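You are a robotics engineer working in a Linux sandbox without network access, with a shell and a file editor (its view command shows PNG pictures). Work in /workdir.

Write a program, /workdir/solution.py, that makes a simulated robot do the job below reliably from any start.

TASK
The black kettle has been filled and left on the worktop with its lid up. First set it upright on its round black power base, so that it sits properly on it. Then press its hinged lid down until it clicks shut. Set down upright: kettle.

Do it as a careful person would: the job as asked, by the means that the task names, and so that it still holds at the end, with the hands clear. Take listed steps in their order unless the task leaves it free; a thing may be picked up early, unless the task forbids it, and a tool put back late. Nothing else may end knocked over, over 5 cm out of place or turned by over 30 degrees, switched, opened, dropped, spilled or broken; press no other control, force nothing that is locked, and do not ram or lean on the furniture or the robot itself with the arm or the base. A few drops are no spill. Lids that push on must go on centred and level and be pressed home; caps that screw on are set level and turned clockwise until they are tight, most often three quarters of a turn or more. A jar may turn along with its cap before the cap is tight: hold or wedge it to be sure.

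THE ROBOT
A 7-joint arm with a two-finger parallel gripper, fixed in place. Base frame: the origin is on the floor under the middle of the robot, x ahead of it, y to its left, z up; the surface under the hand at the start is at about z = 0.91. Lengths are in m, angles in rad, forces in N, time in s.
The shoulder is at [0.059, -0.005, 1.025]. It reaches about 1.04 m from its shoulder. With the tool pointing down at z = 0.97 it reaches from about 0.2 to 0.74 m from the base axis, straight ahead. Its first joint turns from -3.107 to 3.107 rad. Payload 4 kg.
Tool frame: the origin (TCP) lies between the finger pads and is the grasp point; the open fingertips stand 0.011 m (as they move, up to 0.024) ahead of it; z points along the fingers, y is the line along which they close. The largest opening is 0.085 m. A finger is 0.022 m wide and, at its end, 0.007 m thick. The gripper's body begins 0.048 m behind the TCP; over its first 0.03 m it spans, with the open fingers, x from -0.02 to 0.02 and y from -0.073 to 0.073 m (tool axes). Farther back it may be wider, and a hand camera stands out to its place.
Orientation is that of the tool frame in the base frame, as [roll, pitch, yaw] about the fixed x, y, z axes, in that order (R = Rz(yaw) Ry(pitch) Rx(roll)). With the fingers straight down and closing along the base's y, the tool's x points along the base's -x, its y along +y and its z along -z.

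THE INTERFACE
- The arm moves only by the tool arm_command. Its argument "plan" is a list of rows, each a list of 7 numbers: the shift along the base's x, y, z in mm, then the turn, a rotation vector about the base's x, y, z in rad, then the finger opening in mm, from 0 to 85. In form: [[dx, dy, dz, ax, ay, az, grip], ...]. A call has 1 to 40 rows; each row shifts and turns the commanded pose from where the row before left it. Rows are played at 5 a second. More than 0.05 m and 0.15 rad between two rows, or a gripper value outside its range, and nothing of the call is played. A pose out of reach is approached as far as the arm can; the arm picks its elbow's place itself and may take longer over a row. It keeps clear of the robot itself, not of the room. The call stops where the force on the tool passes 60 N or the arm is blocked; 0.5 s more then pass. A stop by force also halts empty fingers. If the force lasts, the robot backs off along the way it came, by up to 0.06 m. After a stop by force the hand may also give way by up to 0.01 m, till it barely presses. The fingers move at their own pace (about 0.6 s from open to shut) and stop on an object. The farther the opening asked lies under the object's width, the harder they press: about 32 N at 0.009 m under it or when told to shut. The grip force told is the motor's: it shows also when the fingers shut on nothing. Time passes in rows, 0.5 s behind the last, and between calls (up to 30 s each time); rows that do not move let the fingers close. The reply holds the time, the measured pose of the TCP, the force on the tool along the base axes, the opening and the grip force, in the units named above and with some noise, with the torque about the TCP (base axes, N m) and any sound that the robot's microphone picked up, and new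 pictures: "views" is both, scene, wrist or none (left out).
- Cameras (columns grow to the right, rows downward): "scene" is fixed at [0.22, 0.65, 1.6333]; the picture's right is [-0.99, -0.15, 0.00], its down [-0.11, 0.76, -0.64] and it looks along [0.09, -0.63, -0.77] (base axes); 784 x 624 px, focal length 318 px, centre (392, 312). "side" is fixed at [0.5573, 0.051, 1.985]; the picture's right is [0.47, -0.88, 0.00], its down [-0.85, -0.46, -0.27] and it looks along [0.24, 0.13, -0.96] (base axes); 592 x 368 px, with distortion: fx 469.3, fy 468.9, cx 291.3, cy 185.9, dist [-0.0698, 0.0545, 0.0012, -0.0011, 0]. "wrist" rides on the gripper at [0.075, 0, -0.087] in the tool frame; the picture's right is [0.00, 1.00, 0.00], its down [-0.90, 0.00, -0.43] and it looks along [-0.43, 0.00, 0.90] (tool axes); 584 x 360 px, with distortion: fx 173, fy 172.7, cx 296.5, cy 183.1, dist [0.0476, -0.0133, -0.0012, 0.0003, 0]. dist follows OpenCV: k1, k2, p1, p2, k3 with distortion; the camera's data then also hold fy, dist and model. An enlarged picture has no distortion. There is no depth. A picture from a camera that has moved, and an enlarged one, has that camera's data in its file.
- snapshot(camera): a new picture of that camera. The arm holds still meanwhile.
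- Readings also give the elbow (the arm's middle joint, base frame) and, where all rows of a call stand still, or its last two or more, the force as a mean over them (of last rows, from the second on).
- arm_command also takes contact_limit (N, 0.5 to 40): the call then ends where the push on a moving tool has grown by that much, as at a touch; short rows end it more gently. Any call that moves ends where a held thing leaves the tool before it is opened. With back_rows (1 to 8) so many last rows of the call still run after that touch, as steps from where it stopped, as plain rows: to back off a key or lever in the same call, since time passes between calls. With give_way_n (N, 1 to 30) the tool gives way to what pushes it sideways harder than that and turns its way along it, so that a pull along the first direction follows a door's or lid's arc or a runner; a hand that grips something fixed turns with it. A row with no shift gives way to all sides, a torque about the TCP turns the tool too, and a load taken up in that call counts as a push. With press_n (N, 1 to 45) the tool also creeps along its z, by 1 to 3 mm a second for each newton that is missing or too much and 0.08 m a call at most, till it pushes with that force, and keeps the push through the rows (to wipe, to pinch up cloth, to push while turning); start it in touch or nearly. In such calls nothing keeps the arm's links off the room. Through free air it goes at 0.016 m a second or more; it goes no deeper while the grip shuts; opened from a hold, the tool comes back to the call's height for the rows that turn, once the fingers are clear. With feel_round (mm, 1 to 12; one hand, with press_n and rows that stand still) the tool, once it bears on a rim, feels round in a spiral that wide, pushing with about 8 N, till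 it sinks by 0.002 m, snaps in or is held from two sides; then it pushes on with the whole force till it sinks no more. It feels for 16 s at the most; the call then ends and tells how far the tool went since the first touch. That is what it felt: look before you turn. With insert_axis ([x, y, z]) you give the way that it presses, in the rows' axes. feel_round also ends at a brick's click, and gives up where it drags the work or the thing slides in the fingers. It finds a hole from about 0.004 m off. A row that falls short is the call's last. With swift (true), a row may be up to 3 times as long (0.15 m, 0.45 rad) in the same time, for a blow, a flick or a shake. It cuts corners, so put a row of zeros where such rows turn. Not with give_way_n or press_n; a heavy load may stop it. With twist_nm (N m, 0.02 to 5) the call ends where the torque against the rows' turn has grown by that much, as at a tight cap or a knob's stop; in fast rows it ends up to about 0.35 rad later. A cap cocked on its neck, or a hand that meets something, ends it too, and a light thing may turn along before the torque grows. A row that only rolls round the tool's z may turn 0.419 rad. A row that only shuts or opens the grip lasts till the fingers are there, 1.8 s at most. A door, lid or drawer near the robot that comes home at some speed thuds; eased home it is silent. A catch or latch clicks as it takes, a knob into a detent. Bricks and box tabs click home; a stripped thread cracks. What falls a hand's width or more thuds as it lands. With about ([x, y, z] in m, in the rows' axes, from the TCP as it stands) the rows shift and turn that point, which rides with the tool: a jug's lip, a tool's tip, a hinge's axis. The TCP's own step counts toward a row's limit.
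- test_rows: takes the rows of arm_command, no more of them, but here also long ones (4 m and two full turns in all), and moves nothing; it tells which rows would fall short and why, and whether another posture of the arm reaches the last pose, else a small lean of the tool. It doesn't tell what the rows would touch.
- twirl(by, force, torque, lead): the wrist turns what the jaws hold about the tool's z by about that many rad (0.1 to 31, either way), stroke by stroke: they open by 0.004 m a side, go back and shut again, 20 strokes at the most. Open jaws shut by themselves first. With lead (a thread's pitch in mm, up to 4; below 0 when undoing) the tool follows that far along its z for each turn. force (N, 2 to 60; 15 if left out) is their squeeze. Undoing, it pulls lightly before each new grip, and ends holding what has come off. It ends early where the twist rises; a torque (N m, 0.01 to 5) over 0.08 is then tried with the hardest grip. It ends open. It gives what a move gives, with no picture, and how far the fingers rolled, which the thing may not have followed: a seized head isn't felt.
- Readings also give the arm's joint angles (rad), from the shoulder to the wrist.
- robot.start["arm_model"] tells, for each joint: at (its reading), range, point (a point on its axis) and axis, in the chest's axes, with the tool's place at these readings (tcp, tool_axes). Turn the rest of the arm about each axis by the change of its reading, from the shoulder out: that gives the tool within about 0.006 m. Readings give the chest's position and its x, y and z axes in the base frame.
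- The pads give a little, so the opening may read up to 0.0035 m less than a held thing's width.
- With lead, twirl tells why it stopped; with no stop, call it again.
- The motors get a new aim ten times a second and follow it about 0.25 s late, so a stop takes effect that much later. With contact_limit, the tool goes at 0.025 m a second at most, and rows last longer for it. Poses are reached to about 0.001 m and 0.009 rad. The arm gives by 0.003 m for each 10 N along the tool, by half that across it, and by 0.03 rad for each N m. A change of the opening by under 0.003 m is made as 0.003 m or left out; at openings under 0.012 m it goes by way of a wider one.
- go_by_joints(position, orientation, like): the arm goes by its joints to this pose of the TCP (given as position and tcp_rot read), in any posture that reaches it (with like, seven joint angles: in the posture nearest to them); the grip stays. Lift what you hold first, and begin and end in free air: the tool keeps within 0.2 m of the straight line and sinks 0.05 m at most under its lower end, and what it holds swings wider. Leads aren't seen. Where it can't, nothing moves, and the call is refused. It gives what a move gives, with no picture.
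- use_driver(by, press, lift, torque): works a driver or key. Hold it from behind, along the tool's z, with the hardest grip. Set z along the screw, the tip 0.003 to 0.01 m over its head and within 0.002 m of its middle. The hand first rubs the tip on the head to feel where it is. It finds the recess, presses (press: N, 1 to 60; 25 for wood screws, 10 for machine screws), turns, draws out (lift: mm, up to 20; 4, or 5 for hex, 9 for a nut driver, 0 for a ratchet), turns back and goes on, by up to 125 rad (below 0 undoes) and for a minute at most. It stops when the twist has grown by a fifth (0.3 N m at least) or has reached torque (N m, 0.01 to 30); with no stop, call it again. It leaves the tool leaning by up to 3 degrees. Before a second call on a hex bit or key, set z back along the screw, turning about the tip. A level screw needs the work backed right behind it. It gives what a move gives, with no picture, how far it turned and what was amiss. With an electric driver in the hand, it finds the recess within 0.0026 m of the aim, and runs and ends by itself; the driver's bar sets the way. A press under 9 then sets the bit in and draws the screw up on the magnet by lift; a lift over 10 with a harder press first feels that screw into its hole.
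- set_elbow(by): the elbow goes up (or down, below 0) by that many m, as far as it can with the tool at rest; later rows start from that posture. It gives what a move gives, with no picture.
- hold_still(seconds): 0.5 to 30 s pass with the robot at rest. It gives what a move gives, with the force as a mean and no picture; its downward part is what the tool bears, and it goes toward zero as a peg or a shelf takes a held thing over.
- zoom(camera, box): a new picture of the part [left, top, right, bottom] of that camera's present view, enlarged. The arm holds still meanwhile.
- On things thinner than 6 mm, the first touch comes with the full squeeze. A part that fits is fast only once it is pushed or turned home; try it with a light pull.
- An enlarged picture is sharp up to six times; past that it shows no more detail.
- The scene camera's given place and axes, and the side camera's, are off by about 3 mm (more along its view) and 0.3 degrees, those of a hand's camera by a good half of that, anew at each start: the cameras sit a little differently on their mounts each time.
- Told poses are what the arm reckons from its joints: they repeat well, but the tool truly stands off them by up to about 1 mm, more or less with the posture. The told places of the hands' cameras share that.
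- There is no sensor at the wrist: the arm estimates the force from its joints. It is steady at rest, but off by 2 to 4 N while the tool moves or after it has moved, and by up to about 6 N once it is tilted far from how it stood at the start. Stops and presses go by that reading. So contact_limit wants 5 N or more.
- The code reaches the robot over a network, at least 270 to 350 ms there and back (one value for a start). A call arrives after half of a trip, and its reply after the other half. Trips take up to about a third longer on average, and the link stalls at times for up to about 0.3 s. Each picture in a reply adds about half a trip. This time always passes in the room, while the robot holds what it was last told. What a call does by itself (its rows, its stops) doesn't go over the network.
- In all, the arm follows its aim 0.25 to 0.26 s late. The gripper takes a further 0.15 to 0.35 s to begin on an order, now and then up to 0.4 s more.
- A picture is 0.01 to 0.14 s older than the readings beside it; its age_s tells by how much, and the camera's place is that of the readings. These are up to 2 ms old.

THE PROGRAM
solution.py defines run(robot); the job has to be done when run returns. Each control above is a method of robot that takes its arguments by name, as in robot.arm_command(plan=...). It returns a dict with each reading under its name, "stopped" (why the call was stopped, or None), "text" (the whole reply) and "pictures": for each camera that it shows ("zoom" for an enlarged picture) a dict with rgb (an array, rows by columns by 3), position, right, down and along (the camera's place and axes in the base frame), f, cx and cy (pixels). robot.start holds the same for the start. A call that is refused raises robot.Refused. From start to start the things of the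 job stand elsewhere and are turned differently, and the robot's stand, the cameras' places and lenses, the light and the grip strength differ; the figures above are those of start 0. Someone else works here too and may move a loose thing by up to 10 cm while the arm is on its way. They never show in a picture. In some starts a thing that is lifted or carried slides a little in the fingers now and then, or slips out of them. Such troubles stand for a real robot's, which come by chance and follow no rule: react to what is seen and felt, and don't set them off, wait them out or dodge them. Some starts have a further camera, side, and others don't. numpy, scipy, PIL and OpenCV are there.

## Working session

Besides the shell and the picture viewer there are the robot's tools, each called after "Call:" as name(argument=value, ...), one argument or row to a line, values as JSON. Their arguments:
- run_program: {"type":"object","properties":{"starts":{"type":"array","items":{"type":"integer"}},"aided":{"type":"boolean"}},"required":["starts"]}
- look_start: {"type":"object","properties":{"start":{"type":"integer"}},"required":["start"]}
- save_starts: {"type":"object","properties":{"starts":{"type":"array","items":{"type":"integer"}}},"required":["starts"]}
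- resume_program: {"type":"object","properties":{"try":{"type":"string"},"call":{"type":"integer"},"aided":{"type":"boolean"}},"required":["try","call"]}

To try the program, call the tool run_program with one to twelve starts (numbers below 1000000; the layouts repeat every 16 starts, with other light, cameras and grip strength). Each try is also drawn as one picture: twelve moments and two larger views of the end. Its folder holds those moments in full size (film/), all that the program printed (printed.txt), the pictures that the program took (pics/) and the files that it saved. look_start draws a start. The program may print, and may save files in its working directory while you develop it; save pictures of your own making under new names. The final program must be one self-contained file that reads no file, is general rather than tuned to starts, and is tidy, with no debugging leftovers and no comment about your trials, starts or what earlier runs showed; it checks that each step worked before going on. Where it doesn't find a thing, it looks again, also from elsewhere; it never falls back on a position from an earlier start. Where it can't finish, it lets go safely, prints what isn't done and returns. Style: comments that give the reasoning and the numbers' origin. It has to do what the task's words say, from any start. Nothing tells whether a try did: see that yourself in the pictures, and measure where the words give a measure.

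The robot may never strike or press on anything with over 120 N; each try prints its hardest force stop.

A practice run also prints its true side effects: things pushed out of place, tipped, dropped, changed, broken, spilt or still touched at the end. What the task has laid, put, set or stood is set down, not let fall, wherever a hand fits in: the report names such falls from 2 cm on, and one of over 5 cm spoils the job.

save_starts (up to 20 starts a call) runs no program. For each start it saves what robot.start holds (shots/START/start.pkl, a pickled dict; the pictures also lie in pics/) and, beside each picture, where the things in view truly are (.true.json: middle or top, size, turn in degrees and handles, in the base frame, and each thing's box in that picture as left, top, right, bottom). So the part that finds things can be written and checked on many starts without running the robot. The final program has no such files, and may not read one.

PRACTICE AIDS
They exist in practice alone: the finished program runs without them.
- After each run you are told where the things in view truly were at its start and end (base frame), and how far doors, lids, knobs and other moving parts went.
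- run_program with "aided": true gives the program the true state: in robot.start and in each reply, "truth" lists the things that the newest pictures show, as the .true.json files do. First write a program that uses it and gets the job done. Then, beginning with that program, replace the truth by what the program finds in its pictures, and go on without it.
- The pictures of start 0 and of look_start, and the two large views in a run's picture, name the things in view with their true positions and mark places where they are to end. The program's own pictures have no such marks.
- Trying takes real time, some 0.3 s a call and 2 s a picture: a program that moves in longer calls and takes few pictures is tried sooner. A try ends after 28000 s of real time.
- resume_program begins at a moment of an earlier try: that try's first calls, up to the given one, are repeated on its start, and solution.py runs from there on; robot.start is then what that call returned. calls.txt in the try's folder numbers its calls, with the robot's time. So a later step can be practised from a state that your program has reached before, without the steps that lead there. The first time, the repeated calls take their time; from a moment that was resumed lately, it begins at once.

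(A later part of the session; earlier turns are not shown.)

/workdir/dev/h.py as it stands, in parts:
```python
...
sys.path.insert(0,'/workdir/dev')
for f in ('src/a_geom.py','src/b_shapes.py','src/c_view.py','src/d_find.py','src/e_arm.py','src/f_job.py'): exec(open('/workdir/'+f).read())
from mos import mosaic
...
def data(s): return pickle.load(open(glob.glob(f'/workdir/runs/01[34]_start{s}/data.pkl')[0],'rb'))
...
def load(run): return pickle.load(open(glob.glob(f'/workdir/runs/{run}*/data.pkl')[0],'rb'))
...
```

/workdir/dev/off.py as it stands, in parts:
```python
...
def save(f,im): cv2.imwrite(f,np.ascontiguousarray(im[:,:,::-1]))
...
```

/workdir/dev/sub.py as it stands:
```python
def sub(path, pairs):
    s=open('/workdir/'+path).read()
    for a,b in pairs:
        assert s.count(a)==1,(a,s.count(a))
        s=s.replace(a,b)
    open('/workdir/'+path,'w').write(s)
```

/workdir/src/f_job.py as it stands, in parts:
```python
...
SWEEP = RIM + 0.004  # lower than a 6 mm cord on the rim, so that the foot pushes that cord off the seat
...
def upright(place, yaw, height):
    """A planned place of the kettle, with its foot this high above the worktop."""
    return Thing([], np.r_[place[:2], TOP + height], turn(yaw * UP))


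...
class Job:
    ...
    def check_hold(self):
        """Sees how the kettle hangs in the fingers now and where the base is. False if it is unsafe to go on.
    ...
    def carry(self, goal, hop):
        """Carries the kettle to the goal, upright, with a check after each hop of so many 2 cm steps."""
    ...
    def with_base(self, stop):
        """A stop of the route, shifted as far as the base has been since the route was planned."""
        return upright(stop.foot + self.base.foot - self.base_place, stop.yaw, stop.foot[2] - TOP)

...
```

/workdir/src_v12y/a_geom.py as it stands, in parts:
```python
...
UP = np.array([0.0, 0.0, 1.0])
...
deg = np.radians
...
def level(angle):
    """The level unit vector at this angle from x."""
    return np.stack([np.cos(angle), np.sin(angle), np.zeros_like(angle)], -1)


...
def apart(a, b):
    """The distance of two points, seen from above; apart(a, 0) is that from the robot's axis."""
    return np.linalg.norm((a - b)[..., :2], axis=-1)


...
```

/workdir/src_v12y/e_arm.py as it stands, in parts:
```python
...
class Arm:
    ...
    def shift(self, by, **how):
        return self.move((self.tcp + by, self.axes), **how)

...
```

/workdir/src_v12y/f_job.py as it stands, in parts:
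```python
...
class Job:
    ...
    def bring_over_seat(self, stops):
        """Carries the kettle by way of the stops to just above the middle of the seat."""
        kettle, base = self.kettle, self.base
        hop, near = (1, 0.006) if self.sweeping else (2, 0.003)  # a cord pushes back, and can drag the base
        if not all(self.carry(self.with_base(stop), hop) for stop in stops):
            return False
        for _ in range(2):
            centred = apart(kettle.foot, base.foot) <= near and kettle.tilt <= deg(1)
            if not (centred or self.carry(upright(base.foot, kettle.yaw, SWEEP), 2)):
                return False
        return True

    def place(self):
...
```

```bash
cd /workdir; cat src/a_geom.py src/b_shapes.py src/d_find.py; cat dev/hook.py; cat dev/basemove.py dev/near.py
```

```text
"""Sets the filled kettle on its power base, then presses its lid shut.

The program goes round one loop: look, do the step that is still open, look again. So every step is checked, and a
kettle that has slipped or a thing that someone has moved needs no more than another round.

Seeing: the outlines of the kettle and its base are fitted to the wrist and scene pictures together.
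Carrying: the handle is wedged slantwise between the pads. The kettle travels under 4 cm above the worktop, so that
it cannot fall far, and in short hops, with a look at it and at the base after each.
Shutting: the shut fingers tip the lid over, then press its knob, harder and harder, until the click is heard.

Lengths are in m, angles in rad and places in the robot's base frame, unless a comment says otherwise.
"""
from collections import namedtuple
from contextlib import suppress
from itertools import product

import cv2
import numpy as np
from scipy import ndimage
from scipy.linalg import block_diag
from scipy.optimize import least_squares
from scipy.spatial.transform import Rotation

# ----------------------------------------------------------------------------------------------------------------------
# Geometry
# ----------------------------------------------------------------------------------------------------------------------

UP = np.array([0.0, 0.0, 1.0])
TOP = 0.91  # height of the worktop, from the task
deg = np.radians


def unit(v):
    return v / np.linalg.norm(v, axis=-1, keepdims=True)


def level(angle):
    """The level unit vector at this angle from x."""
    return np.stack([np.cos(angle), np.sin(angle), np.zeros_like(angle)], -1)


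def bearing(v):
    """The angle of a vector from x, seen from above."""
    return np.arctan2(v[..., 1], v[..., 0])


def apart(a, b):
    """The distance of two points, seen from above; apart(a, 0) is that from the robot's axis."""
    return np.linalg.norm((a - b)[..., :2], axis=-1)


def wrap(angle):
    return (angle + np.pi) % (2 * np.pi) - np.pi


def turn(vector):
    """The matrix of a rotation vector."""
    return Rotation.from_rotvec(vector).as_matrix()


def turn_between(start, end):
    """The rotation vector that takes one set of axes to another."""
    return Rotation.from_matrix(end @ start.T).as_rotvec()


def ring(radius, height, n=40):
    return radius * level(np.arange(n) * 2 * np.pi / n) + height * UP


def box(xs, ys, zs):
    return np.array([[x, y, z] for x in xs for y in ys for z in zs], float)


def plane(middle, half, step=0.01):
    """A square, level grid of points."""
    span = np.arange(-half, half + step / 2, step)
    return middle + np.stack(np.meshgrid(span, span, [0.0], indexing='ij'), -1)[:, :, 0]


BALL = np.vstack([ring(np.cos(e), np.sin(e), 8) for e in (-1.2, -0.6, 0, 0.6, 1.2)])  # points on a unit sphere


# ----------------------------------------------------------------------------------------------------------------------
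# Shapes: lists of convex parts, each given by its corners. The sizes of the kettle and its base are triangulated from
# pictures of them. The kettle's frame has its origin in the middle of the foot and its x towards the handle.
# ----------------------------------------------------------------------------------------------------------------------

FOOT = 0.078  # radius of the kettle's foot
HANDLE = np.array([(60, 178), (80, 181), (98, 180), (114, 172), (121, 158), (125, 113),
                   (126, 71), (119, 53), (104, 43), (74, 38)]) / 1000  # the handle's middle line, as x and z
BAR = 0.011  # radius of the handle's round bar
HINGE = np.array([0.0615, 0, 0.199])
LID_UP = deg(82)
RIM, SEAT = 0.023, 0.017  # the base is a shallow dish: heights of its rim and of its floor
IN_SEAT = 0.011  # the foot has 6 mm of play in the seat, and the rim's slope guides it in from 5 mm farther off
OVERLAP = 0.17  # with their middles nearer than this, the foot reaches over the base (radius 0.09)


def kettle_parts(lid):
    """The kettle with its lid open by this angle; the figures are in mm."""
    body = np.vstack([ring(r, z) for r, z in ((76, 0), (78, 4), (78, 16), (60.5, 191), (57, 196))])
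    spout = np.vstack([box([x], (-y, y), [z]) for x, y, z in ((-75, 4, 199), (-52, 25, 198), (-64, 5, 165))])
    switch = box((97, 125), (-11.5, 11.5), (20, 25)) @ turn(deg(-60) * UP).T
    plate = np.vstack([ring(58, 198.5), ring(58, 201), [(-13, 0, 213)]])
    plate[:, 0] = np.maximum(plate[:, 0], -42)  # the lid is cut off straight at the spout
    knob = np.vstack([ring(11, 217, 16), ring(11, 225, 16)]) + (-13, 0, 0)
    hoops = [ring(BAR, 0, 16) @ turn([0, np.arctan2(dx, dz), 0]).T + (x, 0, z)
             for (x, z), (dx, dz) in zip(HANDLE, np.gradient(HANDLE, axis=0))]
    return ([p / 1000 for p in (body, spout, switch)]
            + [(p / 1000 - HINGE) @ turn([0, lid, 0]).T + HINGE for p in (plate, knob)]
            + [np.vstack(pair) for pair in zip(hoops, hoops[1:])])


def base_parts():
    return [np.vstack([ring(r, z, 48) for r, z in ((0.09, 0), (0.09, 0.012), (0.0885, RIM))])]


def hand_parts(gap):
    """The hand in the tool frame; the figures are in mm, from the robot's description and its outline in pictures."""
    g = 1000 * gap
    tip = 24.5 - 13.5 * (g / 85) ** 2.6  # the fingertips advance from 11 to 24 mm as they shut
    parts = []
    for side in (-1, 1):
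        pad = np.vstack([box((-11, 11), (g / 2, g / 2 + 7), [tip]),
                         box((-11, 11), (g / 2, g / 2 + 13), (tip - 7, tip - 38))])
        link = np.vstack([box((-w, w), [y], [z]) for w, y, z in (
            (19, g / 2, tip - 40), (13, g / 2 + 13, tip - 36), (13, g / 2 + 29, tip - 48),
            (13, 62 + g / 12, -60 - 0.3 * g), (13, 40, -95), (19, 6, -80))])
        parts += [pad * [1, side, 1], link * [1, side, 1]]
    palm = np.vstack([box((-20, 20), (-20, 20), [-48]), box((-30, 30), (-42, 42), (-80, -105))])
    camera = np.vstack([box((64, 97), (-13, 13), (-112, -82)), box([30], (-8, 8), (-126, -114))])
    housings = box((-54, -30), (-22, 22), (-122, -82)), box((30, 76), (-46, 46), (-170, -135))
    wrist = np.vstack([ring(42, -100, 12), ring(42, -260, 12)])
    return [p / 1000 for p in (*parts, palm, camera, *housings, wrist)]


class Thing:
    """A shape at a place, and how well the last fit bore that place out."""

    def __init__(self, parts, foot, axes):
        self.parts, self.foot, self.axes = parts, np.array(foot, float), axes
        self.pivot = np.zeros(3)  # the point, in its own frame, that a fit turns it about
        self.seen = 0  # how many points of its outline were in view
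        self.support = 0.0  # the share of them that lay on an edge in the pictures
        self.top_support = 0.0  # the same for the points that only a raised lid has

    def copy(self):
        return Thing(self.parts, self.foot, self.axes)

    def placed(self):
        return [p @ self.axes.T + self.foot for p in self.parts]

    def pose(self, local):
        """A tool pose (TCP, axes) in the thing's frame, brought into the base frame."""
        return self.foot + self.axes @ local[0], self.axes @ local[1]

    @property
    def yaw(self):
        return bearing(self.axes[:, 0])

    @property
    def tilt(self):
        return np.arccos(min(1.0, self.axes[2, 2]))


# ----------------------------------------------------------------------------------------------------------------------
# Finding the kettle, its base, the cord and the free worktop
# ----------------------------------------------------------------------------------------------------------------------

def contrast(view, inside, outside):
    """The step in tone between pairs of points, capped so that a whole outline outweighs a few strong edges."""
    rise = view.sample(view.project(outside)) - view.sample(view.project(inside))
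    return np.nan_to_num(np.clip(rise, -0.3, 0.4)) * (view.depth(inside) > 0.02)


def likely_places(views, profile, grid, count):
    """The places on the grid where a dark, round thing shows best. The profile lists points of its outline as
    degrees from the side that faces the camera, radius and height."""
    angle, radius, height = np.array(profile, float).T
    places, score = grid[..., None, :], np.zeros(grid.shape[:2])
    for view in views:
        outward = level(bearing(view.eye - places) + deg(angle))
        edge = places + radius[:, None] * outward + height[:, None] * UP
        sight = unit(view.eye - edge)
        across = 0.011 * unit(outward - sight * (outward * sight).sum(-1, keepdims=True))  # just over a grid step
        score += contrast(view, edge - across, edge + across).mean(-1)
    peaks = np.argwhere(score == ndimage.maximum_filter(score, 7))
    return grid[tuple(peaks[np.argsort(-score[tuple(peaks.T)])[:count]].T)]


def best_match(views, candidates, shifts, width):
    """The candidate whose outline, at the best of the shifts, has most contrast over this width to either side."""
    scores = []
    for thing in candidates:
        score = np.zeros(len(shifts))
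        for view in views:
            points, normals, _ = outline(view, [thing], 1.7 * width)
            moved, across = points + shifts[:, None], width * normals @ view.axes[:2]
            score += contrast(view, moved - across, moved + across).sum(1) / (len(points) + 10)
        thing.foot = thing.foot + shifts[score.argmax()]
        scores.append(score.max())
    return candidates[np.argmax(scores)]


def search_base(views, grid, kettle):
    """The best fit of the base on the grid. Its outline is its lower edge in front and its rim behind."""
    profile = [(a, 0.09, RIM * (abs(a) > 90)) for a in range(-180, 180, 15)]
    guesses = [Thing(base_parts(), place, np.eye(3)) for place in likely_places(views, profile, grid, 5)]
    return best_fit(guesses, LYING, views, [kettle])


def kettle_at(foot, yaw, lid, base):
    """The kettle as it would rest here: on the worktop, in the seat, on the rim, or propped against the rim."""
    away = np.inf if base is None else apart(foot, base.foot)
    height, axes = 0.0, turn(yaw * UP)
    if away < 0.09:
        height = SEAT if away < IN_SEAT else RIM
    elif away < FOOT + 0.088:
        tilt = np.arctan2(RIM, away + FOOT - 0.088)  # the foot's far edge is on the worktop, the rim (0.088) under it
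        height, axes = FOOT * np.sin(tilt), turn(tilt * level(bearing(foot - base.foot) + np.pi / 2)) @ axes
    return Thing(kettle_parts(lid), np.r_[foot[:2], TOP + height], axes)


def refit(kettle, views, base):
    """Fits a kettle that is at rest, with the freedom that its place leaves it."""
    if kettle.foot[2] < TOP + 0.001:
        return fit([kettle], [STANDING], views)
    skews = fit([kettle], [RAISED], views, [base], NARROW)
    return skews if kettle.support > FOUND else fit([kettle], [RAISED], views, [base])  # it may lean far


def search_kettle(views, grid, lid, base, last=None):
    """The best fit of the kettle on the grid: first its round body, then the way the handle points, then all of it."""
    profile = [(a, 0.079 - 0.1 * z, z) for a in (-90, 90) for z in np.linspace(0.02, 0.18, 7)]  # the tapering sides
    profile += [(a, FOOT, 0) for a in range(-60, 61, 20)] + [(a, 0.06, 0.196) for a in range(120, 241, 30)]
    shifts, yaws = box(*[np.linspace(-0.02, 0.02, 9)] * 2, [0]), deg(np.arange(0, 360, 10))
    if base is not None:
        grid = grid + RIM * UP * (apart(grid, base.foot) < 0.13)[..., None]  # about there the base lifts it
    guesses = [best_match(views, [kettle_at(place, yaw, lid, base) for yaw in yaws], shifts, 0.006)
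               for place in likely_places(views, profile, grid, 3)]
    if last is not None:
        guesses.append(kettle_at(last.foot, last.yaw, lid, base))
    for guess in guesses:
        refit(guess, views, base)
    return max(guesses, key=lambda guess: guess.support)


Cord = namedtuple('Cord', 'point across loose')


def cord_on_seat(view, base, kettle):
    """The base's cord, if it lies on the seat: a point on its nearer half, the direction across it, and whether it
    is loose. A loose cord shows all the way over the seat; one that breaks off is caught in the base."""
    grid = plane(base.foot + SEAT * UP, 0.07, 0.001)
    edges = ndimage.gaussian_gradient_magnitude(view.sample(view.project(grid), view.shades[..., 1]), 1.2)
    # Within 6 cm of its middle a bare seat is evenly shaded, and grain seldom makes a slope of 6 % per mm.
    seat = (apart(grid, base.foot) < 0.06) & np.isfinite(edges) & ~view.hides(kettle, grid)
    points = grid[seat & (edges > 0.06)]
    if len(points) < 150:  # in mm2: 2.5 cm of a 6 mm cord
        return None
    along = np.linalg.eigh(np.cov(points.T))[1][:, -1]
    across = np.cross(UP, along)
    line = grid[seat & (abs((grid - points.mean(0)) @ across) < 0.002)]
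    unseen = np.setdiff1d(np.round(1000 * line @ along), np.round(1000 * points @ along))  # whole mm along that line
    nearer = points[apart(points, 0) <= np.median(apart(points, 0))]
    return Cord(nearer.mean(0), across, len(unseen) < 20)  # a bend or a dull stretch hides less than that


class Worktop:
    """A map, in cells of 1 cm, of where bare worktop shows round the base. Each view has a vote on each cell."""

    def __init__(self, views, base, kettle):
        grid = plane(base.foot, 0.6)
        away = apart(grid, base.foot)
        votes = np.zeros(away.shape)
        for view in views:
            pixels = view.project(grid)
            red, green, blue = (view.sample(pixels, view.shades[..., k]) for k in range(3))
            seen = np.isfinite(red) & (view.depth(grid) > 0.05) & ~view.hides(kettle, grid)
            colour = np.stack([red, red - green, green - blue], -1)
            usual = colour[seen & (away > 0.1) & (away < 0.25)]
            if len(usual) > 200:
                for k in (0, 1):  # the lighter and redder quarter of what surrounds the base is surely worktop
                    usual = usual[usual[:, k] >= np.median(usual[:, k])]
                off = colour - np.median(usual, 0)
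                # Toaster, hob and pans are darker than a shadow on it (0.58 as bright); the tiles are yellower.
                votes += seen * np.where((off[..., 0] > -0.55) & (off[..., 2] - off[..., 1] < 0.13), 1, -1)
        free = ndimage.median_filter((votes > 0) | (away < 0.1) | (apart(grid, kettle.foot) < 0.14), 5)
        self.room = 0.01 * (ndimage.distance_transform_edt(free) - ndimage.distance_transform_edt(~free))
        self.corner = grid[0, 0]

    def clearance(self, points):
        """The distance of each point from what isn't worktop; below 0 where it is over such a thing."""
        cells = (points - self.corner)[..., :2] / 0.01
        return ndimage.map_coordinates(self.room, np.moveaxis(cells, -1, 0), order=1, mode='nearest')


# ---- development only ----
import pickle as _pk
np.set_printoptions(precision=1, suppress=True, linewidth=200)
_T = {}
_LOG = []
def _p(*a): _LOG.append(' '.join(str(x) for x in a))
_call, _view = Arm.call, Arm.view
_SAVED = []
def _fk(m, q, chest):
    R = np.eye(3); t = np.zeros(3); P = []
    for i in range(7):
        p = np.array(m['point'][i]) + chest; P.append(R @ p + t)
        r = turn(unit(np.array(m['axis'][i])) * (q[i] - m['at'][i])); t = t + R @ (p - r @ p); R = R @ r
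    return R @ (np.array(m['tcp']) + chest) + t, R @ np.array(m['tool_axes']).T, P
def _c(self, control, **kw):
    q0 = np.array(self.reading['joint angles']); p0 = self.tcp; e0 = self.reading['elbow'][2]
    try: r = _call(self, control, **kw)
    except self.robot.Refused as e:
        _p('   REFUSED', control, e, np.round(kw.get('position', 0), 2).tolist(), np.round(kw.get('like', 0), 2).tolist()); raise
    if control == 'set_elbow': _p('   elbow', round(kw['by'], 3), q0, np.array(r['joint angles']), 'dz', round(r['elbow'][2] - e0, 3), 'tcp', (self.tcp - p0) * 1000, r['time'])
    if control == 'go_by_joints':
        q1 = np.array(r['joint angles']); pts = []
        for s in np.linspace(0, 1, 15):
            p, R, P = _fk(self.robot.start['arm_model'], q0 + s * (q1 - q0), np.array(self.robot.start['chest position']))
            pts += [np.vstack(hand_parts(0.085)) @ R.T + p]
        pts = np.vstack(pts); far = apart(pts, 0) > 0.42
        _p('   swing', q0, q1, 'far top %.2f low %.2f' % (pts[far, 2].max(), pts[:, 2].min()))
    for t in r.get('truth') or []: _T.setdefault(t['name'], {}).update(t)
    if r.get('stopped'): _p('   STOP', r['stopped'][:90])
    for l in r['text'].splitlines():
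        if l.startswith('heard'): _p('   ', l, r.get('time'))
    if control in ('zoom', 'snapshot'):
        _SAVED.append(dict(cam=kw['camera'], pic=r['pictures'].get('zoom') or r['pictures'][kw['camera']], p=self.tcp, R=self.axes, gap=self.reading['finger_gap'], elbow=self.reading['elbow'], time=self.reading['time'], truth=_pk.loads(_pk.dumps(_T))))
    return r
Arm.call = _c
def _true_kettle():
    k = _T['kettle']; l = _T['kettle lid']; c = np.array(k['centre'])
    R = Rotation.align_vectors([np.array(k['handles'][0]) - c, np.array(l['pivot']) - c, np.array(l['axis']) * 0.1], [[0.094, 0, 0.015], [0.030, 0, 0.101], [0, 0.1, 0]])[0].as_matrix()
    return c - R @ [0.0315, 0, 0.098], R
def _lean(R):
    y = bearing(R[:, 0]); return np.degrees([R[:, 2] @ level(y), R[:, 2] @ level(y + np.pi / 2)])
def _log(self, tag, *a, seen=None, nudged=None):
    arm = self.arm; k, b = self.kettle, self.base; r = arm.reading
    if tag == '~base':
        b.support, b.seen = a; return
    if seen: k.support = seen.support
    s = '%5.1f %-9s %s' % (r['time'], tag, ' '.join(str(np.round(np.array(x) * 1.0, 2).tolist()) for x in a))
    if not a:
        s += 'K %s y%.0f ln%s s%.2f B s%.2f k-b%s' % ((k.foot * 1000).round().astype(int), np.degrees(k.yaw), _lean(k.axes), k.support, b.support, ((k.foot - b.foot) * 1000).round().astype(int))
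        if 'kettle' in _T and 'kettle base' in _T:
            c, R = _true_kettle(); B = np.r_[(_T['kettle base'].get('top') or _T['kettle base']['centre'])[:2], TOP]
            s += ' | eK%s ey%.1f eB%s T k-b%s ln%s by%.0f lid%.0f' % (((k.foot - c) * 1000).round().astype(int), np.degrees(wrap(k.yaw - bearing(R[:, 0]))), ((b.foot - B)[:2] * 1000).round().astype(int), ((c - B) * 1000).round().astype(int), _lean(R), _T['kettle base']['yaw'], _T['kettle lid']['now'])
        s += ' n%d' % getattr(b, 'seen', 0) * (tag == 'hold') + ' | F%s g%.1f/%.0f' % (np.round(r['force']).astype(int), r['finger_gap'] * 1000, r['grip_force'])
        if tag in ('ready', 'hold', 'swivelled', 'pushed'): s += ' q%s' % np.array(r['joint angles'])
    if _SAVED: _SAVED[-1].setdefault('tag', tag); _SAVED[-1].setdefault('skew', arm.scene_skew)
    _p(s)
Job.log = _log
_run = run
def run(robot):
    try: _run(robot)
    finally:
        _pk.dump(_SAVED, open('data.pkl', 'wb')); open('log.txt', 'w').write('\n'.join(_LOG) + '\n')
import pickle,glob,sys,numpy as np
for pat in sys.argv[1:]:
  for f in sorted(glob.glob(f'/workdir/runs/{pat}*/data.pkl')):
    D=[d for d in pickle.load(open(f,'rb')) if 'kettle base' in d['truth']]
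    if not D: continue
    P=lambda b: np.array(b.get('top') or b['centre']); b0=P(D[0]['truth']['kettle base']); y0=D[0]['truth']['kettle base']['yaw']
    out=[]; last=None
    for d in D:
        b=d['truth']['kettle base']; v=(int(1000*np.linalg.norm((P(b)-b0)[:2])),int(b['yaw']-y0))
        if v!=last: out.append('%.0f:%d/%d'%(d['time'],*v)); last=v
    print(f.split('/')[-2],' '.join(out))
import sys,re,subprocess
# true path of the kettle near the seat: python3 dev/near.py RUN...
import glob
for pat in sys.argv[1:]:
  for f in sorted(glob.glob('/workdir/runs/%s*/log.txt'%pat)):
    out=[]
    for l in open(f):
        l=re.sub(r' +',' ',l).replace('[ ','[')
        if 'left the tool' in l: out.append('LEFT')
        if 'blocked' in l: out.append('BLOCKED')
        if 'REFUSED' in l: out.append('REF')
        m=re.match(r' ?([\d.]+) (hold|down|base|lost|pushed) .*? y(-?\d+) .*T k-b\[(-?\d+) (-?\d+) (-?\d+) ?\] ln\[(\S+) (\S+?) ?\] by(-?\d+)',l)
        if m:
            t,tag,y,a,b,c,rx,ry,by=m.groups()
            if int(a)**2+int(b)**2<62**2: out.append('%s(%s,%s,%s y%s l%.0f b%s)'%('' if tag=='hold' else tag+'@%.0f'%float(t),a,b,c,y,float(ry),by))
    print(f.split('/')[-2],' '.join(out[:26]),'\n')
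```

```bash
cd /workdir; python3 dev/near.py 075; python3 dev/basemove.py 075; ls runs | tail -30; diff src_v11/f_job.py src_v12y/f_job.py
```

```text
075_start125 (-4,60,26 y136 l0 b52) (8,48,31 y136 l1 b52) (21,34,31 y135 l0 b52) (23,32,30 y132 l3 b52) (26,28,30 y127 l4 b52) (27,22,29 y120 l4 b52) (23,14,27 y122 l1 b52) (6,12,29 y130 l-4 b56) down@149(-1,6,24 y130 l-6 b61) base@175(-1,5,16 y136 l0 b67) pushed@202(-1,5,16 y136 l0 b67) base@238(-1,5,16 y136 l0 b67) 

075_start221 (-2,57,28 y131 l1 b52) (9,45,28 y131 l0 b52) (21,31,28 y131 l1 b52) (23,30,29 y128 l2 b52) (21,21,30 y122 l2 b52) (22,15,26 y120 l0 b52) (18,8,28 y118 l-4 b52) down@158(20,9,26 y118 l-2 b53) base@189(28,19,21 y118 l4 b53) REF (28,19,22 y120 l5 b53) (28,19,22 y117 l2 b53) (27,17,22 y122 l4 b53) down@243(27,14,21 y122 l4 b53) base@271(26,15,21 y129 l4 b54) REF (27,16,21 y130 l4 b54) (29,15,21 y127 l3 b54) (20,18,22 y134 l5 b54) (16,15,21 y141 l3 b56) down@333(17,12,22 y141 l3 b56) base@363(17,14,21 y142 l4 b56) (17,17,21 y142 l3 b56) BLOCKED (21,21,22 y140 l4 b56) (-10,50,27 y124 l-0 b56) 

075_start317 (-4,57,28 y130 l0 b52) (10,44,28 y130 l1 b52) (21,32,28 y131 l0 b52) (23,29,28 y127 l2 b52) (23,26,27 y122 l3 b52) (23,18,27 y116 l4 b52) (23,10,28 y112 l3 b52) (14,7,27 y115 l0 b53) (12,9,28 y117 l0 b56) down@152(16,7,22 y117 l1 b56) base@180(-1,6,16 y116 l0 b62) pushed@207(-1,6,16 y116 l0 b62) base@240(-1,6,16 y115 l0 b62) 

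075_start333 (-3,54,31 y135 l1 b52) (11,42,31 y134 l0 b52) (27,33,29 y138 l0 b52) (32,35,31 y133 l3 b52) (39,36,30 y125 l5 b52) (35,26,29 y131 l2 b52) LEFT (51,34,25 y142 l-3 b53) LEFT down@138(28,53,23 y141 l-1 b53) base@161(29,54,23 y142 l0 b53) BLOCKED (3,56,27 y124 l-0 b53) (15,43,25 y125 l0 b53) (27,31,25 y126 l1 b53) (28,27,25 y123 l2 b53) (26,18,27 y115 l3 b53) (25,15,23 y110 l3 b53) (28,5,25 y108 l4 b53) (16,3,25 y110 l1 b55) down@383(24,4,22 y109 l4 b55) base@411(23,3,22 y112 l4 b55) (25,4,22 y112 l4 b55) (16,7,28 y115 l2 b57) (16,17,26 y117 l2 b63) down@460(21,16,24 y117 l5 b63) 

075_start125 13:0/0 145:4/4 166:2/15
075_start221 13:0/0 179:1/1 262:1/2 324:2/2 328:4/4
075_start317 13:0/0 146:1/1 148:4/4 171:7/10
075_start333 12:0/0 135:1/1 212:0/1 379:1/3 402:2/3 453:4/5 456:13/11 477:13/12 532:13/13 536:13/17 560:13/19
069_start332
069_start333
069_start334
069_start335
069_start336
070_start333
071_start333
072_start333
073_start125
073_start317
073_start318
073_start333
074_start125
074_start221
074_start317
074_start333
075_start125
075_start221
075_start317
075_start333
076_start125
076_start221
076_start317
076_start333
077_start125
077_start221
077_start306
077_start317
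077_start318
077_start333
16,20d15
< # The shut fingertips (24 mm ahead of the TCP) have their lower edge (11 mm down) on the knob of the lid, which rests
< # 3 mm ajar. The hand points only slightly down, as there is no room for it upright under the cupboards.
< PRESS_AXES = aim(deg(-90), deg(25))
< PRESS = (np.array([-0.013, -0.006, 0.228]) + PRESS_AXES @ (0.011, 0, -0.024), PRESS_AXES)
< 
31c26,33
< def behind_lid(angle, off):
---
> def on_knob(azimuth):
>     """The shut fingertips (24 mm ahead of the TCP) with their lower edge (11 mm down) just past the middle of the knob
>     of the lid, which rests 3 mm ajar. They point only slightly down: under the cupboards an upright hand has no room."""
>     axes = aim(azimuth, deg(25))
>     return np.array([-0.013, 0, 0.228]) + 0.006 * level(azimuth) + axes @ (0.011, 0, -0.024), axes
> 
> 
> def behind_lid(azimuth, angle=LID_UP, off=0.045):
33c35
<     axes = aim(deg(-90), deg(20))
---
>     axes = aim(azimuth, deg(20))
308c310
<         """The stops on the way: a gate clear of the base, a point 6 cm short of its middle, and its middle.
---
>         """The stops on the way: a gate clear of the base, a point just short of its middle, and its middle.
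310,312c312,315
<         A cord across the seat runs from front to back, so the foot then comes in low from one side and pushes it
<         off. It hooks towards the back first, to clear the cord's far part. On the last stretch it turns by 25
<         degrees, which rolls slack towards the cord's fixed end; a taut cord would drag the light base round."""
---
>         A cord across the seat runs from the front up to the wall, so the foot then comes in low from one side and
>         pushes it off. A taut cord would drag the light base round, and two things keep it slack. The kettle hooks
>         towards the back first, so that it meets the cord high up, where the way round it is shorter. And it turns
>         by 25 degrees on the last stretch, which rolls the cord towards the end that is fixed in the base."""
314c317
<         height, twist = (self.sweep_height, deg(25)) if self.sweeping else (CARRY, 0.0)
---
>         height, short, twist = (self.sweep_height, 0.07, deg(25)) if self.sweeping else (CARRY, 0.06, 0.0)
318c321
<             if not (self.liftable(goal) and arm.reaches(goal.pose(behind_lid(LID_UP, 0.045)), goal.pose(PRESS))):
---
>             if not (self.liftable(goal) and self.lid_in_reach(goal, deg(-90))):
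322,324c325,327
<                 if twist and max(side * angle % (2 * np.pi) for angle in (entry, entry + bend)) > deg(152):
<                     continue  # from the front, the foot would meet the cord end on
<                 via = upright(base.foot + 0.06 * level(outward + entry + bend), yaw + side * twist, height)
---
>                 if twist and (abs(wrap(entry)) > deg(152) or abs(wrap(entry + bend)) > deg(117)):
>                     continue  # from farther in front, the foot would meet the cord low down or end on
>                 via = upright(base.foot + short * level(outward + entry + bend), yaw + side * twist, height)
328,329c331,332
<                 # Other things being equal: a straight way in, with the handle in the middle of its range.
<                 cost = 1e-3 * (yaw + side * twist / 2 - outward - deg(115)) ** 2 + 1e-4 * bend ** 2
---
>                 # Other things being equal: a straight way in, with the handle ending in the middle of its range.
>                 cost = 1e-3 * (yaw - outward - deg(115)) ** 2 + 1e-4 * bend ** 2
333,334c336
<                     hook = outward + side * deg(57 if apart(base.foot, 0) < FAR else 90)  # not outward if far
<                     stops.insert(2, upright(base.foot + 0.024 * level(hook), via.yaw, height))
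---
>                     stops.insert(2, upright(base.foot + 0.036 * level(outward + side * deg(70)), via.yaw, height))
496a499,501
>     def lid_in_reach(self, kettle, azimuth):
>         return self.arm.reaches(kettle.pose(behind_lid(azimuth)), kettle.pose(on_knob(azimuth)))
> 
502c507,512
<         start = behind_lid(LID_UP, 0.045) if self.lid else (PRESS[0] + 0.05 * UP, PRESS[1])
---
>         # The fingers point along the hinge or, if that is out of reach, come more from the side of the handle.
>         azimuth = next((angle for angle in deg([-90, -105, -120, -135]) if self.lid_in_reach(kettle, angle)), None)
>         if azimuth is None:
>             raise Unfinished('the lid is out of reach')
>         press = on_knob(azimuth)
>         start = behind_lid(azimuth) if self.lid else (press[0] + 0.05 * UP, press[1])
506c516
<         knob, axes = kettle.pose(PRESS)
---
>         knob, axes = kettle.pose(press)
509c519
<             arc = [kettle.pose(behind_lid(angle, 0.022)) for angle in deg([82, 70, 60, 50, 40, 30])]
---
>             arc = [kettle.pose(behind_lid(azimuth, angle, 0.022)) for angle in deg([82, 70, 60, 50, 40, 30])]
```

```bash
cd /workdir; cp -r src src_v13_077; cp src_v12y/*.py src/; cat > /tmp/e.py <<'EOF'
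exec(open('dev/sub.py').read())
sub('src/f_job.py',[
("""        hop, near = (1, 0.006) if self.sweeping else (2, 0.003)  # a cord pushes back, and can drag the base
        if not all(self.carry(self.with_base(stop), hop) for stop in stops):
            return False
        for _ in range(2):
            centred = apart(kettle.foot, base.foot) <= near and kettle.tilt <= deg(1)
            if not (centred or self.carry(upright(base.foot, kettle.yaw, SWEEP), 2)):
                return False
        return True
""",
"""        if not all(self.carry(self.with_base(stop), 1 if self.sweeping else 2) for stop in stops):
            return False
        if self.sweeping:
            return self.slide_home()
        for _ in range(2):
            centred = apart(kettle.foot, base.foot) <= 0.003 and kettle.tilt <= deg(1)
            if not (centred or self.carry(upright(base.foot, kettle.yaw, SWEEP), 2)):
                return False
        return True

    def slide_home(self):
        \"\"\"Goes the last way with some of the kettle's weight on the base, so that the cord cannot drag that along.\"\"\"
        arm, kettle, base = self.arm, self.kettle, self.base
        arm.shift(-0.03 * UP, speed=0.01, contact_limit=5)
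        for _ in range(4):
            if not self.check_hold():
                return False
            miss, across = (base.foot - kettle.foot) * [1, 1, 0], level(kettle.yaw + np.pi / 2)
            if apart(miss, 0) < 0.006:
                break
            step = miss + (miss @ across) * across  # sideways, the kettle's swing about the bar takes up half
            arm.shift(step * min(1, 0.02 / apart(step, 0)), speed=0.02, rest=3)
        return True
""")])
EOF
python3 /tmp/e.py; sh dev/build.sh
```

```text
(no output)
```

Call:
run_program(
  starts=[333,317,221,125],
  aided=true,
)

```text
start 333: the program ran to its end; ended at 1267 s after 645 calls; force stops 1, the hardest at 83 N; side effects: none; picture: runs/078_start333/film.png
truly, at the start (base frame, m): kettle middle [0.68, 0.1, 1.008], turned 157.0 degrees; kettle base top [0.887, -0.221, 0.927], turned 52.0 degrees; kettle lid middle [0.659, 0.108, 1.166], turned to 81.9 degrees (shut 0.0, open 82.0); hob power key middle [0.367, -0.063, 0.916], slid to -0.0 (shut 0.0, open 0.002); hob minus key middle [0.339, -0.091, 0.916], slid to -0.0 (shut 0.0, open 0.002); hob plus key middle [0.31, -0.12, 0.916], slid to -0.0 (shut 0.0, open 0.002); hob one zone key middle [0.268, -0.162, 0.916], slid to -0.0 (shut 0.0, open 0.002); pan lid middle [0.438, -0.269, 1.021], turned -135.0 degrees; hob two zone key middle [0.24, -0.19, 0.916], slid to -0.0 (shut 0.0, open 0.002); hob three zone key middle [0.211, -0.218, 0.916], slid to -0.0 (shut 0.0, open 0.002); saucepan middle [0.422, -0.322, 0.967], turned -107.0 degrees; hob four zone key middle [0.183, -0.247, 0.916], slid to -0.0 (shut 0.0, open 0.002); kettle switch middle [0.695, 0.198, 0.932], turned to -0.0 degrees (shut 0.0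, open 14.0); pan lid middle [0.643, -0.325, 1.031], turned -135.0 degrees
truly, at the end (base frame, m): kettle middle [0.925, -0.166, 1.031], turned 140.0 degrees; kettle base top [0.897, -0.222, 0.927], turned 66.0 degrees; kettle lid middle [0.908, -0.152, 1.189], turned to 81.8 degrees (shut 0.0, open 82.0); pan lid middle [0.64, -0.33, 1.031], turned -138.0 degrees; pan lid middle [0.438, -0.269, 1.021], turned -135.0 degrees; kettle cord middle [0.867, -0.228, 1.016]; kettle plug middle [0.981, -0.254, 1.2], turned -135.0 degrees; stew pan middle [0.643, -0.328, 0.964], turned -135.0 degrees; saucepan middle [0.422, -0.322, 0.967], turned -107.0 degrees; kettle socket switch middle [1.023, -0.222, 1.2], turned to 16.0 degrees (shut 0.0, open 16.0); hob power key middle [0.367, -0.063, 0.916], slid to -0.0 (shut 0.0, open 0.002)
truly, parts that move: kettle lid turns from 0 (shut) to 82 (open) degrees: 81.9 at the start, 81.4 to 82 on the way, 81.8 at the end; hob power key slides from 0 (shut) to 2 (open) mm: -0 at the start, -0 to -0 on the way, -0 at the end; hob minus key slides from 0 (shut) to 2 (open) mm: -0 at the start, -0 to -0 on the way, -0 at the end; hob plus key slides from 0 (shut) to 2 (open) mm: -0 at the start, -0 to -0 on the way, -0 at the end; hob one zone key slides from 0 (shut) to 2 (open) mm: -0 at the start, -0 to -0 on the way, -0 at the end; hob two zone key slides from 0 (shut) to 2 (open) mm: -0 at the start, -0 to -0 on the way, -0 at the end; hob three zone key slides from 0 (shut) to 2 (open) mm: -0 at the start, -0 to -0 on the way, -0 at the end; hob four zone key slides from 0 (shut) to 2 (open) mm: -0 at the start, -0 to -0 on the way, -0 at the end
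Not done: setting the kettle on its base and pressing its lid shut (too many attempts).

start 317: the program ran to its end; ended at 259 s after 140 calls; force stops 0; side effects: none; picture: runs/078_start317/film.png
truly, at the start (base frame, m): kettle middle [0.68, 0.1, 1.008], turned 157.0 degrees; kettle base top [0.887, -0.221, 0.927], turned 52.0 degrees; kettle lid middle [0.659, 0.108, 1.166], turned to 81.9 degrees (shut 0.0, open 82.0); hob power key middle [0.367, -0.063, 0.916], slid to -0.0 (shut 0.0, open 0.002); hob minus key middle [0.339, -0.091, 0.916], slid to -0.0 (shut 0.0, open 0.002); hob plus key middle [0.31, -0.12, 0.916], slid to -0.0 (shut 0.0, open 0.002); hob one zone key middle [0.268, -0.162, 0.916], slid to -0.0 (shut 0.0, open 0.002); pan lid middle [0.438, -0.269, 1.021], turned -135.0 degrees; hob two zone key middle [0.24, -0.19, 0.916], slid to -0.0 (shut 0.0, open 0.002); hob three zone key middle [0.211, -0.218, 0.916], slid to -0.0 (shut 0.0, open 0.002); saucepan middle [0.422, -0.322, 0.967], turned -107.0 degrees; hob four zone key middle [0.183, -0.247, 0.916], slid to -0.0 (shut 0.0, open 0.002); kettle switch middle [0.695, 0.198, 0.932], turned to -0.0 degrees (shut 0.0, open 14.0); pan lid middle [0.643, -0.325, 1.031], turned -135.0 degrees
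truly, at the end (base frame, m): kettle middle [0.871, -0.194, 1.024], turned 127.0 degrees; kettle base top [0.888, -0.225, 0.927], turned 56.0 degrees; kettle lid middle [0.888, -0.217, 1.125], turned to -0.0 degrees (shut 0.0, open 82.0); pan lid middle [0.438, -0.269, 1.021], turned -135.0 degrees; pan lid middle [0.643, -0.325, 1.031], turned -135.0 degrees; kettle cord middle [0.861, -0.244, 1.026]
truly, parts that move: kettle lid turns from 0 (shut) to 82 (open) degrees: 81.9 at the start, -0 to 81.9 on the way, -0 at the end; hob power key slides from 0 (shut) to 2 (open) mm: -0 at the start, -0 to -0 on the way, -0 at the end; hob minus key slides from 0 (shut) to 2 (open) mm: -0 at the start, -0 to -0 on the way, -0 at the end; hob plus key slides from 0 (shut) to 2 (open) mm: -0 at the start, -0 to -0 on the way, -0 at the end; hob one zone key slides from 0 (shut) to 2 (open) mm: -0 at the start, -0 to -0 on the way, -0 at the end; hob two zone key slides from 0 (shut) to 2 (open) mm: -0 at the start, -0 to -0 on the way, -0 at the end; hob three zone key slides from 0 (shut) to 2 (open) mm: -0 at the start, -0 to -0 on the way, -0 at the end; hob four zone key slides from 0 (shut) to 2 (open) mm: -0 at the start, -0 to -0 on the way, -0 at the end
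Done: the kettle sits on its base, and its lid has clicked shut.

start 221: the program ran to its end; ended at 353 s after 177 calls; force stops 0; side effects: none; picture: runs/078_start221/film.png
truly, at the start (base frame, m): kettle middle [0.68, 0.1, 1.008], turned 157.0 degrees; kettle base top [0.887, -0.221, 0.927], turned 52.0 degrees; kettle lid middle [0.659, 0.108, 1.166], turned to 81.9 degrees (shut 0.0, open 82.0); hob power key middle [0.367, -0.063, 0.916], slid to -0.0 (shut 0.0, open 0.002); hob minus key middle [0.339, -0.091, 0.916], slid to -0.0 (shut 0.0, open 0.002); pan lid middle [0.438, -0.269, 1.021], turned -135.0 degrees; hob plus key middle [0.31, -0.12, 0.916], slid to -0.0 (shut 0.0, open 0.002); kettle switch middle [0.695, 0.198, 0.932], turned to -0.0 degrees (shut 0.0, open 14.0); saucepan middle [0.422, -0.322, 0.967], turned -107.0 degrees; pan lid middle [0.643, -0.325, 1.031], turned -135.0 degrees; stew pan middle [0.643, -0.325, 0.964], turned -135.0 degrees; kettle cord middle [0.868, -0.204, 1.018]
truly, at the end (base frame, m): kettle middle [0.872, -0.196, 1.024], turned 121.0 degrees; kettle base top [0.89, -0.228, 0.927], turned 60.0 degrees; kettle lid middle [0.886, -0.22, 1.125], turned to -0.0 degrees (shut 0.0, open 82.0); pan lid middle [0.643, -0.325, 1.031], turned -135.0 degrees; pan lid middle [0.438, -0.269, 1.021], turned -135.0 degrees; kettle cord middle [0.862, -0.249, 1.025]
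truly, parts that move: kettle lid turns from 0 (shut) to 82 (open) degrees: 81.9 at the start, -0 to 81.9 on the way, -0 at the end; hob power key slides from 0 (shut) to 2 (open) mm: -0 at the start, -0 to -0 on the way, -0 at the end; hob minus key slides from 0 (shut) to 2 (open) mm: -0 at the start, -0 to -0 on the way, -0 at the end; hob plus key slides from 0 (shut) to 2 (open) mm: -0 at the start, -0 to -0 on the way, -0 at the end; kettle switch turns from 0 (shut) to 14 (open) degrees: -0 at the start, -0 to -0 on the way, 0 at the end; kettle socket switch turns from 0 (shut) to 16 (open) degrees: 16 at the start, 16 to 16 on the way, 16 at the end; toaster browning dial turns from 0 (shut) to 250 (open) degrees: 100 at the start, 100 to 100 on the way, 100 at the end; dryer water tank slides from 0 (shut) to 260 (open) mm: 0 at the start, 0 to 0 on the way, 0 at the end
Done: the kettle sits on its base, and its lid has clicked shut.

start 125: the program ran to its end; ended at 269 s after 150 calls; force stops 0; side effects: none; picture: runs/078_start125/film.png
truly, at the start (base frame, m): kettle middle [0.68, 0.1, 1.008], turned 157.0 degrees; kettle base top [0.887, -0.221, 0.927], turned 52.0 degrees; kettle lid middle [0.659, 0.108, 1.166], turned to 81.9 degrees (shut 0.0, open 82.0); hob power key middle [0.367, -0.063, 0.916], slid to -0.0 (shut 0.0, open 0.002); hob minus key middle [0.339, -0.091, 0.916], slid to -0.0 (shut 0.0, open 0.002); hob plus key middle [0.31, -0.12, 0.916], slid to -0.0 (shut 0.0, open 0.002); hob one zone key middle [0.268, -0.162, 0.916], slid to -0.0 (shut 0.0, open 0.002); pan lid middle [0.438, -0.269, 1.021], turned -135.0 degrees; hob two zone key middle [0.24, -0.19, 0.916], slid to -0.0 (shut 0.0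, open 0.002); hob three zone key middle [0.211, -0.218, 0.916], slid to -0.0 (shut 0.0, open 0.002); saucepan middle [0.422, -0.322, 0.967], turned -107.0 degrees; dryer dial middle [0.371, -0.043, 0.762], turned to 0.0 degrees (shut 0.0, open 300.0); hob four zone key middle [0.183, -0.247, 0.916], slid to -0.0 (shut 0.0, open 0.002); kettle switch middle [0.695, 0.198, 0.932], turned to -0.0 degrees (shut 0.0, open 14.0); pan lid middle [0.643, -0.325, 1.031], turned -135.0 degrees
truly, at the end (base frame, m): kettle middle [0.861, -0.224, 1.024], turned 163.0 degrees; kettle base top [0.892, -0.236, 0.927], turned 67.0 degrees; kettle lid middle [0.84, -0.218, 1.182], turned to 81.9 degrees (shut 0.0, open 82.0); pan lid middle [0.639, -0.315, 1.031], turned -137.0 degrees; pan lid middle [0.438, -0.269, 1.021], turned -135.0 degrees; kettle switch middle [0.866, -0.124, 0.948], turned to 0.0 degrees (shut 0.0, open 14.0)
truly, parts that move: kettle lid turns from 0 (shut) to 82 (open) degrees: 81.9 at the start, 81.8 to 82 on the way, 81.9 at the end; hob power key slides from 0 (shut) to 2 (open) mm: -0 at the start, -0 to -0 on the way, -0 at the end; hob minus key slides from 0 (shut) to 2 (open) mm: -0 at the start, -0 to -0 on the way, -0 at the end; hob plus key slides from 0 (shut) to 2 (open) mm: -0 at the start, -0 to -0 on the way, -0 at the end; hob one zone key slides from 0 (shut) to 2 (open) mm: -0 at the start, -0 to -0 on the way, -0 at the end; hob two zone key slides from 0 (shut) to 2 (open) mm: -0 at the start, -0 to -0 on the way, -0 at the end; hob three zone key slides from 0 (shut) to 2 (open) mm: -0 at the start, -0 to -0 on the way, -0 at the end; dryer dial turns from 0 (shut) to 300 (open) degrees: 0 at the start, 0 to 0 on the way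, 0 at the end
Not done: pressing the lid shut (the lid is out of reach).
```

```bash
cd /workdir; cp final_v4.py solution.py; python3 dev/near.py 078; python3 dev/basemove.py 078
```

```text
078_start125 (-1,59,31 y137 l1 b52) (9,47,30 y135 l1 b52) (22,37,30 y135 l1 b52) (23,33,30 y132 l2 b52) (23,26,31 y126 l3 b52) (23,20,26 y122 l3 b52) (21,11,24 y126 l-1 b52) (24,12,23 y126 l-1 b54) (20,9,23 y128 l0 b54) (15,11,23 y135 l0 b56) (7,15,22 y142 l0 b63) down@152(7,15,23 y142 l1 b63) base@178(9,18,20 y142 l3 b64) (10,18,20 y140 l3 b64) (13,17,22 y140 l4 b64) (10,15,20 y148 l3 b64) (5,10,19 y154 l2 b65) (1,7,19 y160 l1 b66) down@239(1,3,18 y160 l0 b66) base@266(-1,3,16 y164 l-0 b67) 

078_start221 (-6,55,28 y126 l0 b52) (7,42,28 y127 l-0 b52) (16,29,29 y126 l-0 b52) (17,25,28 y122 l1 b52) (18,18,29 y116 l1 b52) (20,12,30 y113 l2 b52) (16,11,25 y111 l-2 b53) (19,11,25 y111 l-1 b53) (16,10,24 y117 l0 b54) (-2,7,21 y124 l-4 b60) down@257(0,5,21 y123 l-4 b60) base@286(-2,5,16 y122 l-0 b60) pushed@315(-2,5,16 y123 l-0 b60) base@350(-1,5,16 y121 l0 b60) 

078_start317 (0,57,29 y131 l-1 b52) (8,43,27 y130 l-0 b52) (22,33,27 y129 l0 b52) (23,28,26 y126 l1 b52) (23,25,26 y122 l2 b52) (23,17,27 y117 l3 b52) (24,10,26 y114 l2 b52) (26,8,24 y115 l2 b52) (21,10,24 y120 l3 b53) (2,5,20 y126 l-3 b56) down@166(3,6,21 y125 l-2 b56) base@191(2,6,16 y126 l0 b56) pushed@225(1,6,16 y129 l-0 b56) base@257(1,6,16 y127 l-0 b56) 

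078_start333 (-3,56,33 y130 l1 b52) (9,42,30 y129 l1 b52) (23,30,29 y130 l1 b52) (25,28,29 y125 l2 b52) (26,24,27 y121 l4 b52) (27,17,27 y116 l4 b52) (28,10,28 y112 l5 b52) (29,7,23 y113 l4 b52) down@163(25,3,23 y112 l3 b52) base@189(27,3,22 y115 l3 b52) (27,3,23 y114 l3 b52) (26,1,26 y115 l3 b52) lost@236(30,-1,32 y115 l5 b52) down@236(30,-1,32 y115 l5 b52) base@261(26,3,23 y120 l3 b54) (27,4,23 y121 l2 b54) (27,2,27 y121 l2 b54) LEFT lost@311(29,6,29 y121 l3 b55) down@311(29,6,29 y121 l3 b55) base@337(27,19,21 y134 l4 b55) (23,18,26 y132 l4 b55) (22,17,25 y131 l-0 b55) (4,57,25 y127 l2 b55) (19,49,24 y131 l1 b55) (28,34,23 y132 l2 b55) 

078_start125 13:0/0 137:2/2 145:5/4 149:12/11 169:13/12 230:13/13 234:15/14 257:15/15
078_start221 13:0/0 242:0/1 245:1/1 249:2/2 253:7/8
078_start317 13:0/0 159:1/1 163:4/4
078_start333 12:0/0 252:2/2 328:2/3 552:5/5 559:6/6 577:7/7 636:8/10 658:10/11 765:10/12 771:10/15 878:11/14 961:10/14
```

```bash
cd /workdir; grep -n -i "stop\|blocked\|refused" runs/078_start333/log.txt | cut -c1-220 | head -50; cat runs/078_start333/printed.txt | tail -5
```

```text
45:   STOP stopped in row 7: the force on the tool changed by as much as was asked; the commanded pos
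47:   STOP stopped in row 7: the force on the tool changed by as much as was asked; the commanded pos
61:   STOP stopped in row 11: the force on the tool changed by as much as was asked; the commanded po
78:   STOP stopped in row 12: the force on the tool changed by as much as was asked; the commanded po
80:   STOP stopped in row 9: the held thing left the tool; the commanded pose is now the measured one
103:   STOP stopped in row 24: the force on the tool changed by as much as was asked; the commanded po
144:   STOP stopped in row 6: the force on the tool changed by as much as was asked; the commanded pos
147:   STOP stopped in row 5: the force on the tool changed by as much as was asked; the commanded pos
156:   REFUSED go_by_joints it found no way there; nothing moved [0.88, 0.33, 1.33] [-0.04, 0.83, -0.68, 0.95, 1.22, -0.25, -0.64]
163:   STOP stopped in row 12: the force on the tool changed by as much as was asked; the commanded po
165:   STOP stopped in row 9: the held thing left the tool; the commanded pose is now the measured one
178:   STOP the force on the tool passed its limit at 83 N (the readings are from after the stop); the
180:   STOP stopped in row 2: the force on the tool changed by as much as was asked; the commanded pos
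195:   STOP stopped in row 6: the arm was blocked; the commanded pose is now the measured one
201:   STOP stopped in row 26: the force on the tool changed by as much as was asked; the commanded po
245:   STOP stopped in row 12: the held thing left the tool; the commanded pose is now the measured on
280:   STOP stopped in row 27: the force on the tool changed by as much as was asked; the commanded po
324:   STOP stopped in row 15: the held thing left the tool; the commanded pose is now the measured on
Not done: setting the kettle on its base and pressing its lid shut (too many attempts).
```

```bash
cd /workdir; cp -r src src_v14_078; cp src_v12y/*.py src/; python3 dev/near.py 069_start333 070 071 072; python3 dev/basemove.py 070 071 072; ls runs | grep -E "start(13|29|45|61|77|93|109|125|221|317|333)$" | tr '\n' ' '; python3 - <<'EOF'
import pickle,numpy as np
from PIL import Image
D=pickle.load(open('/workdir/runs/078_start317/data.pkl','rb'))
for i,d in enumerate(D[:14]): print(i,d['cam'],d.get('tag'),round(d['time']),d['pic']['rgb'].shape)
idx=[i for i,d in enumerate(D) if d.get('tag')=='base']
print(idx)
ims=[Image.fromarray(D[i]['pic']['rgb']).resize((640,480)) for i in (idx[0]-1,idx[0],idx[1]-1,idx[1])]
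m=Image.new('RGB',(1280,960))
for k,im in enumerate(ims): m.paste(im,(640*(k%2),480*(k//2)))
m.save('/workdir/m.png')
EOF
```

```text
072_start333  

072_start333 12:0/0 47:2/-1 51:25/-17
013_start13 016_start13 019_start13 020_start13 021_start13 022_start13 023_start13 024_start13 026_start13 027_start13 028_start13 029_start13 035_start29 039_start109 042_start13 043_start109 043_start13 044_start13 044_start45 045_start61 050_start125 053_start221 054_start221 055_start221 057_start125 057_start221 059_start317 060_start317 061_start317 062_start125 062_start221 062_start317 063_start125 063_start317 064_start125 064_start13 064_start221 064_start317 066_start125 066_start317 067_start125 067_start317 069_start333 070_start333 071_start333 072_start333 073_start125 073_start317 073_start333 074_start125 074_start221 074_start317 074_start333 075_start125 075_start221 075_start317 075_start333 076_start125 076_start221 076_start317 076_start333 077_start125 077_start221 077_start317 077_start333 078_start125 078_start221 078_start317 078_start333 0 wrist None 13 (360, 584, 3)
1 scene survey 13 (624, 784, 3)
2 wrist None 18 (359, 584, 3)
3 scene find 18 (624, 784, 3)
4 wrist None 23 (360, 584, 3)
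5 scene None 23 (624, 784, 3)
6 wrist None 23 (359, 584, 3)
7 scene base 23 (624, 784, 3)
8 wrist None 46 (359, 584, 3)
9 scene ready 46 (624, 784, 3)
10 wrist None 57 (360, 584, 3)
11 scene hold 57 (624, 784, 3)
12 wrist None 62 (360, 584, 3)
13 scene hold 62 (624, 784, 3)
[7, 61, 69]
```

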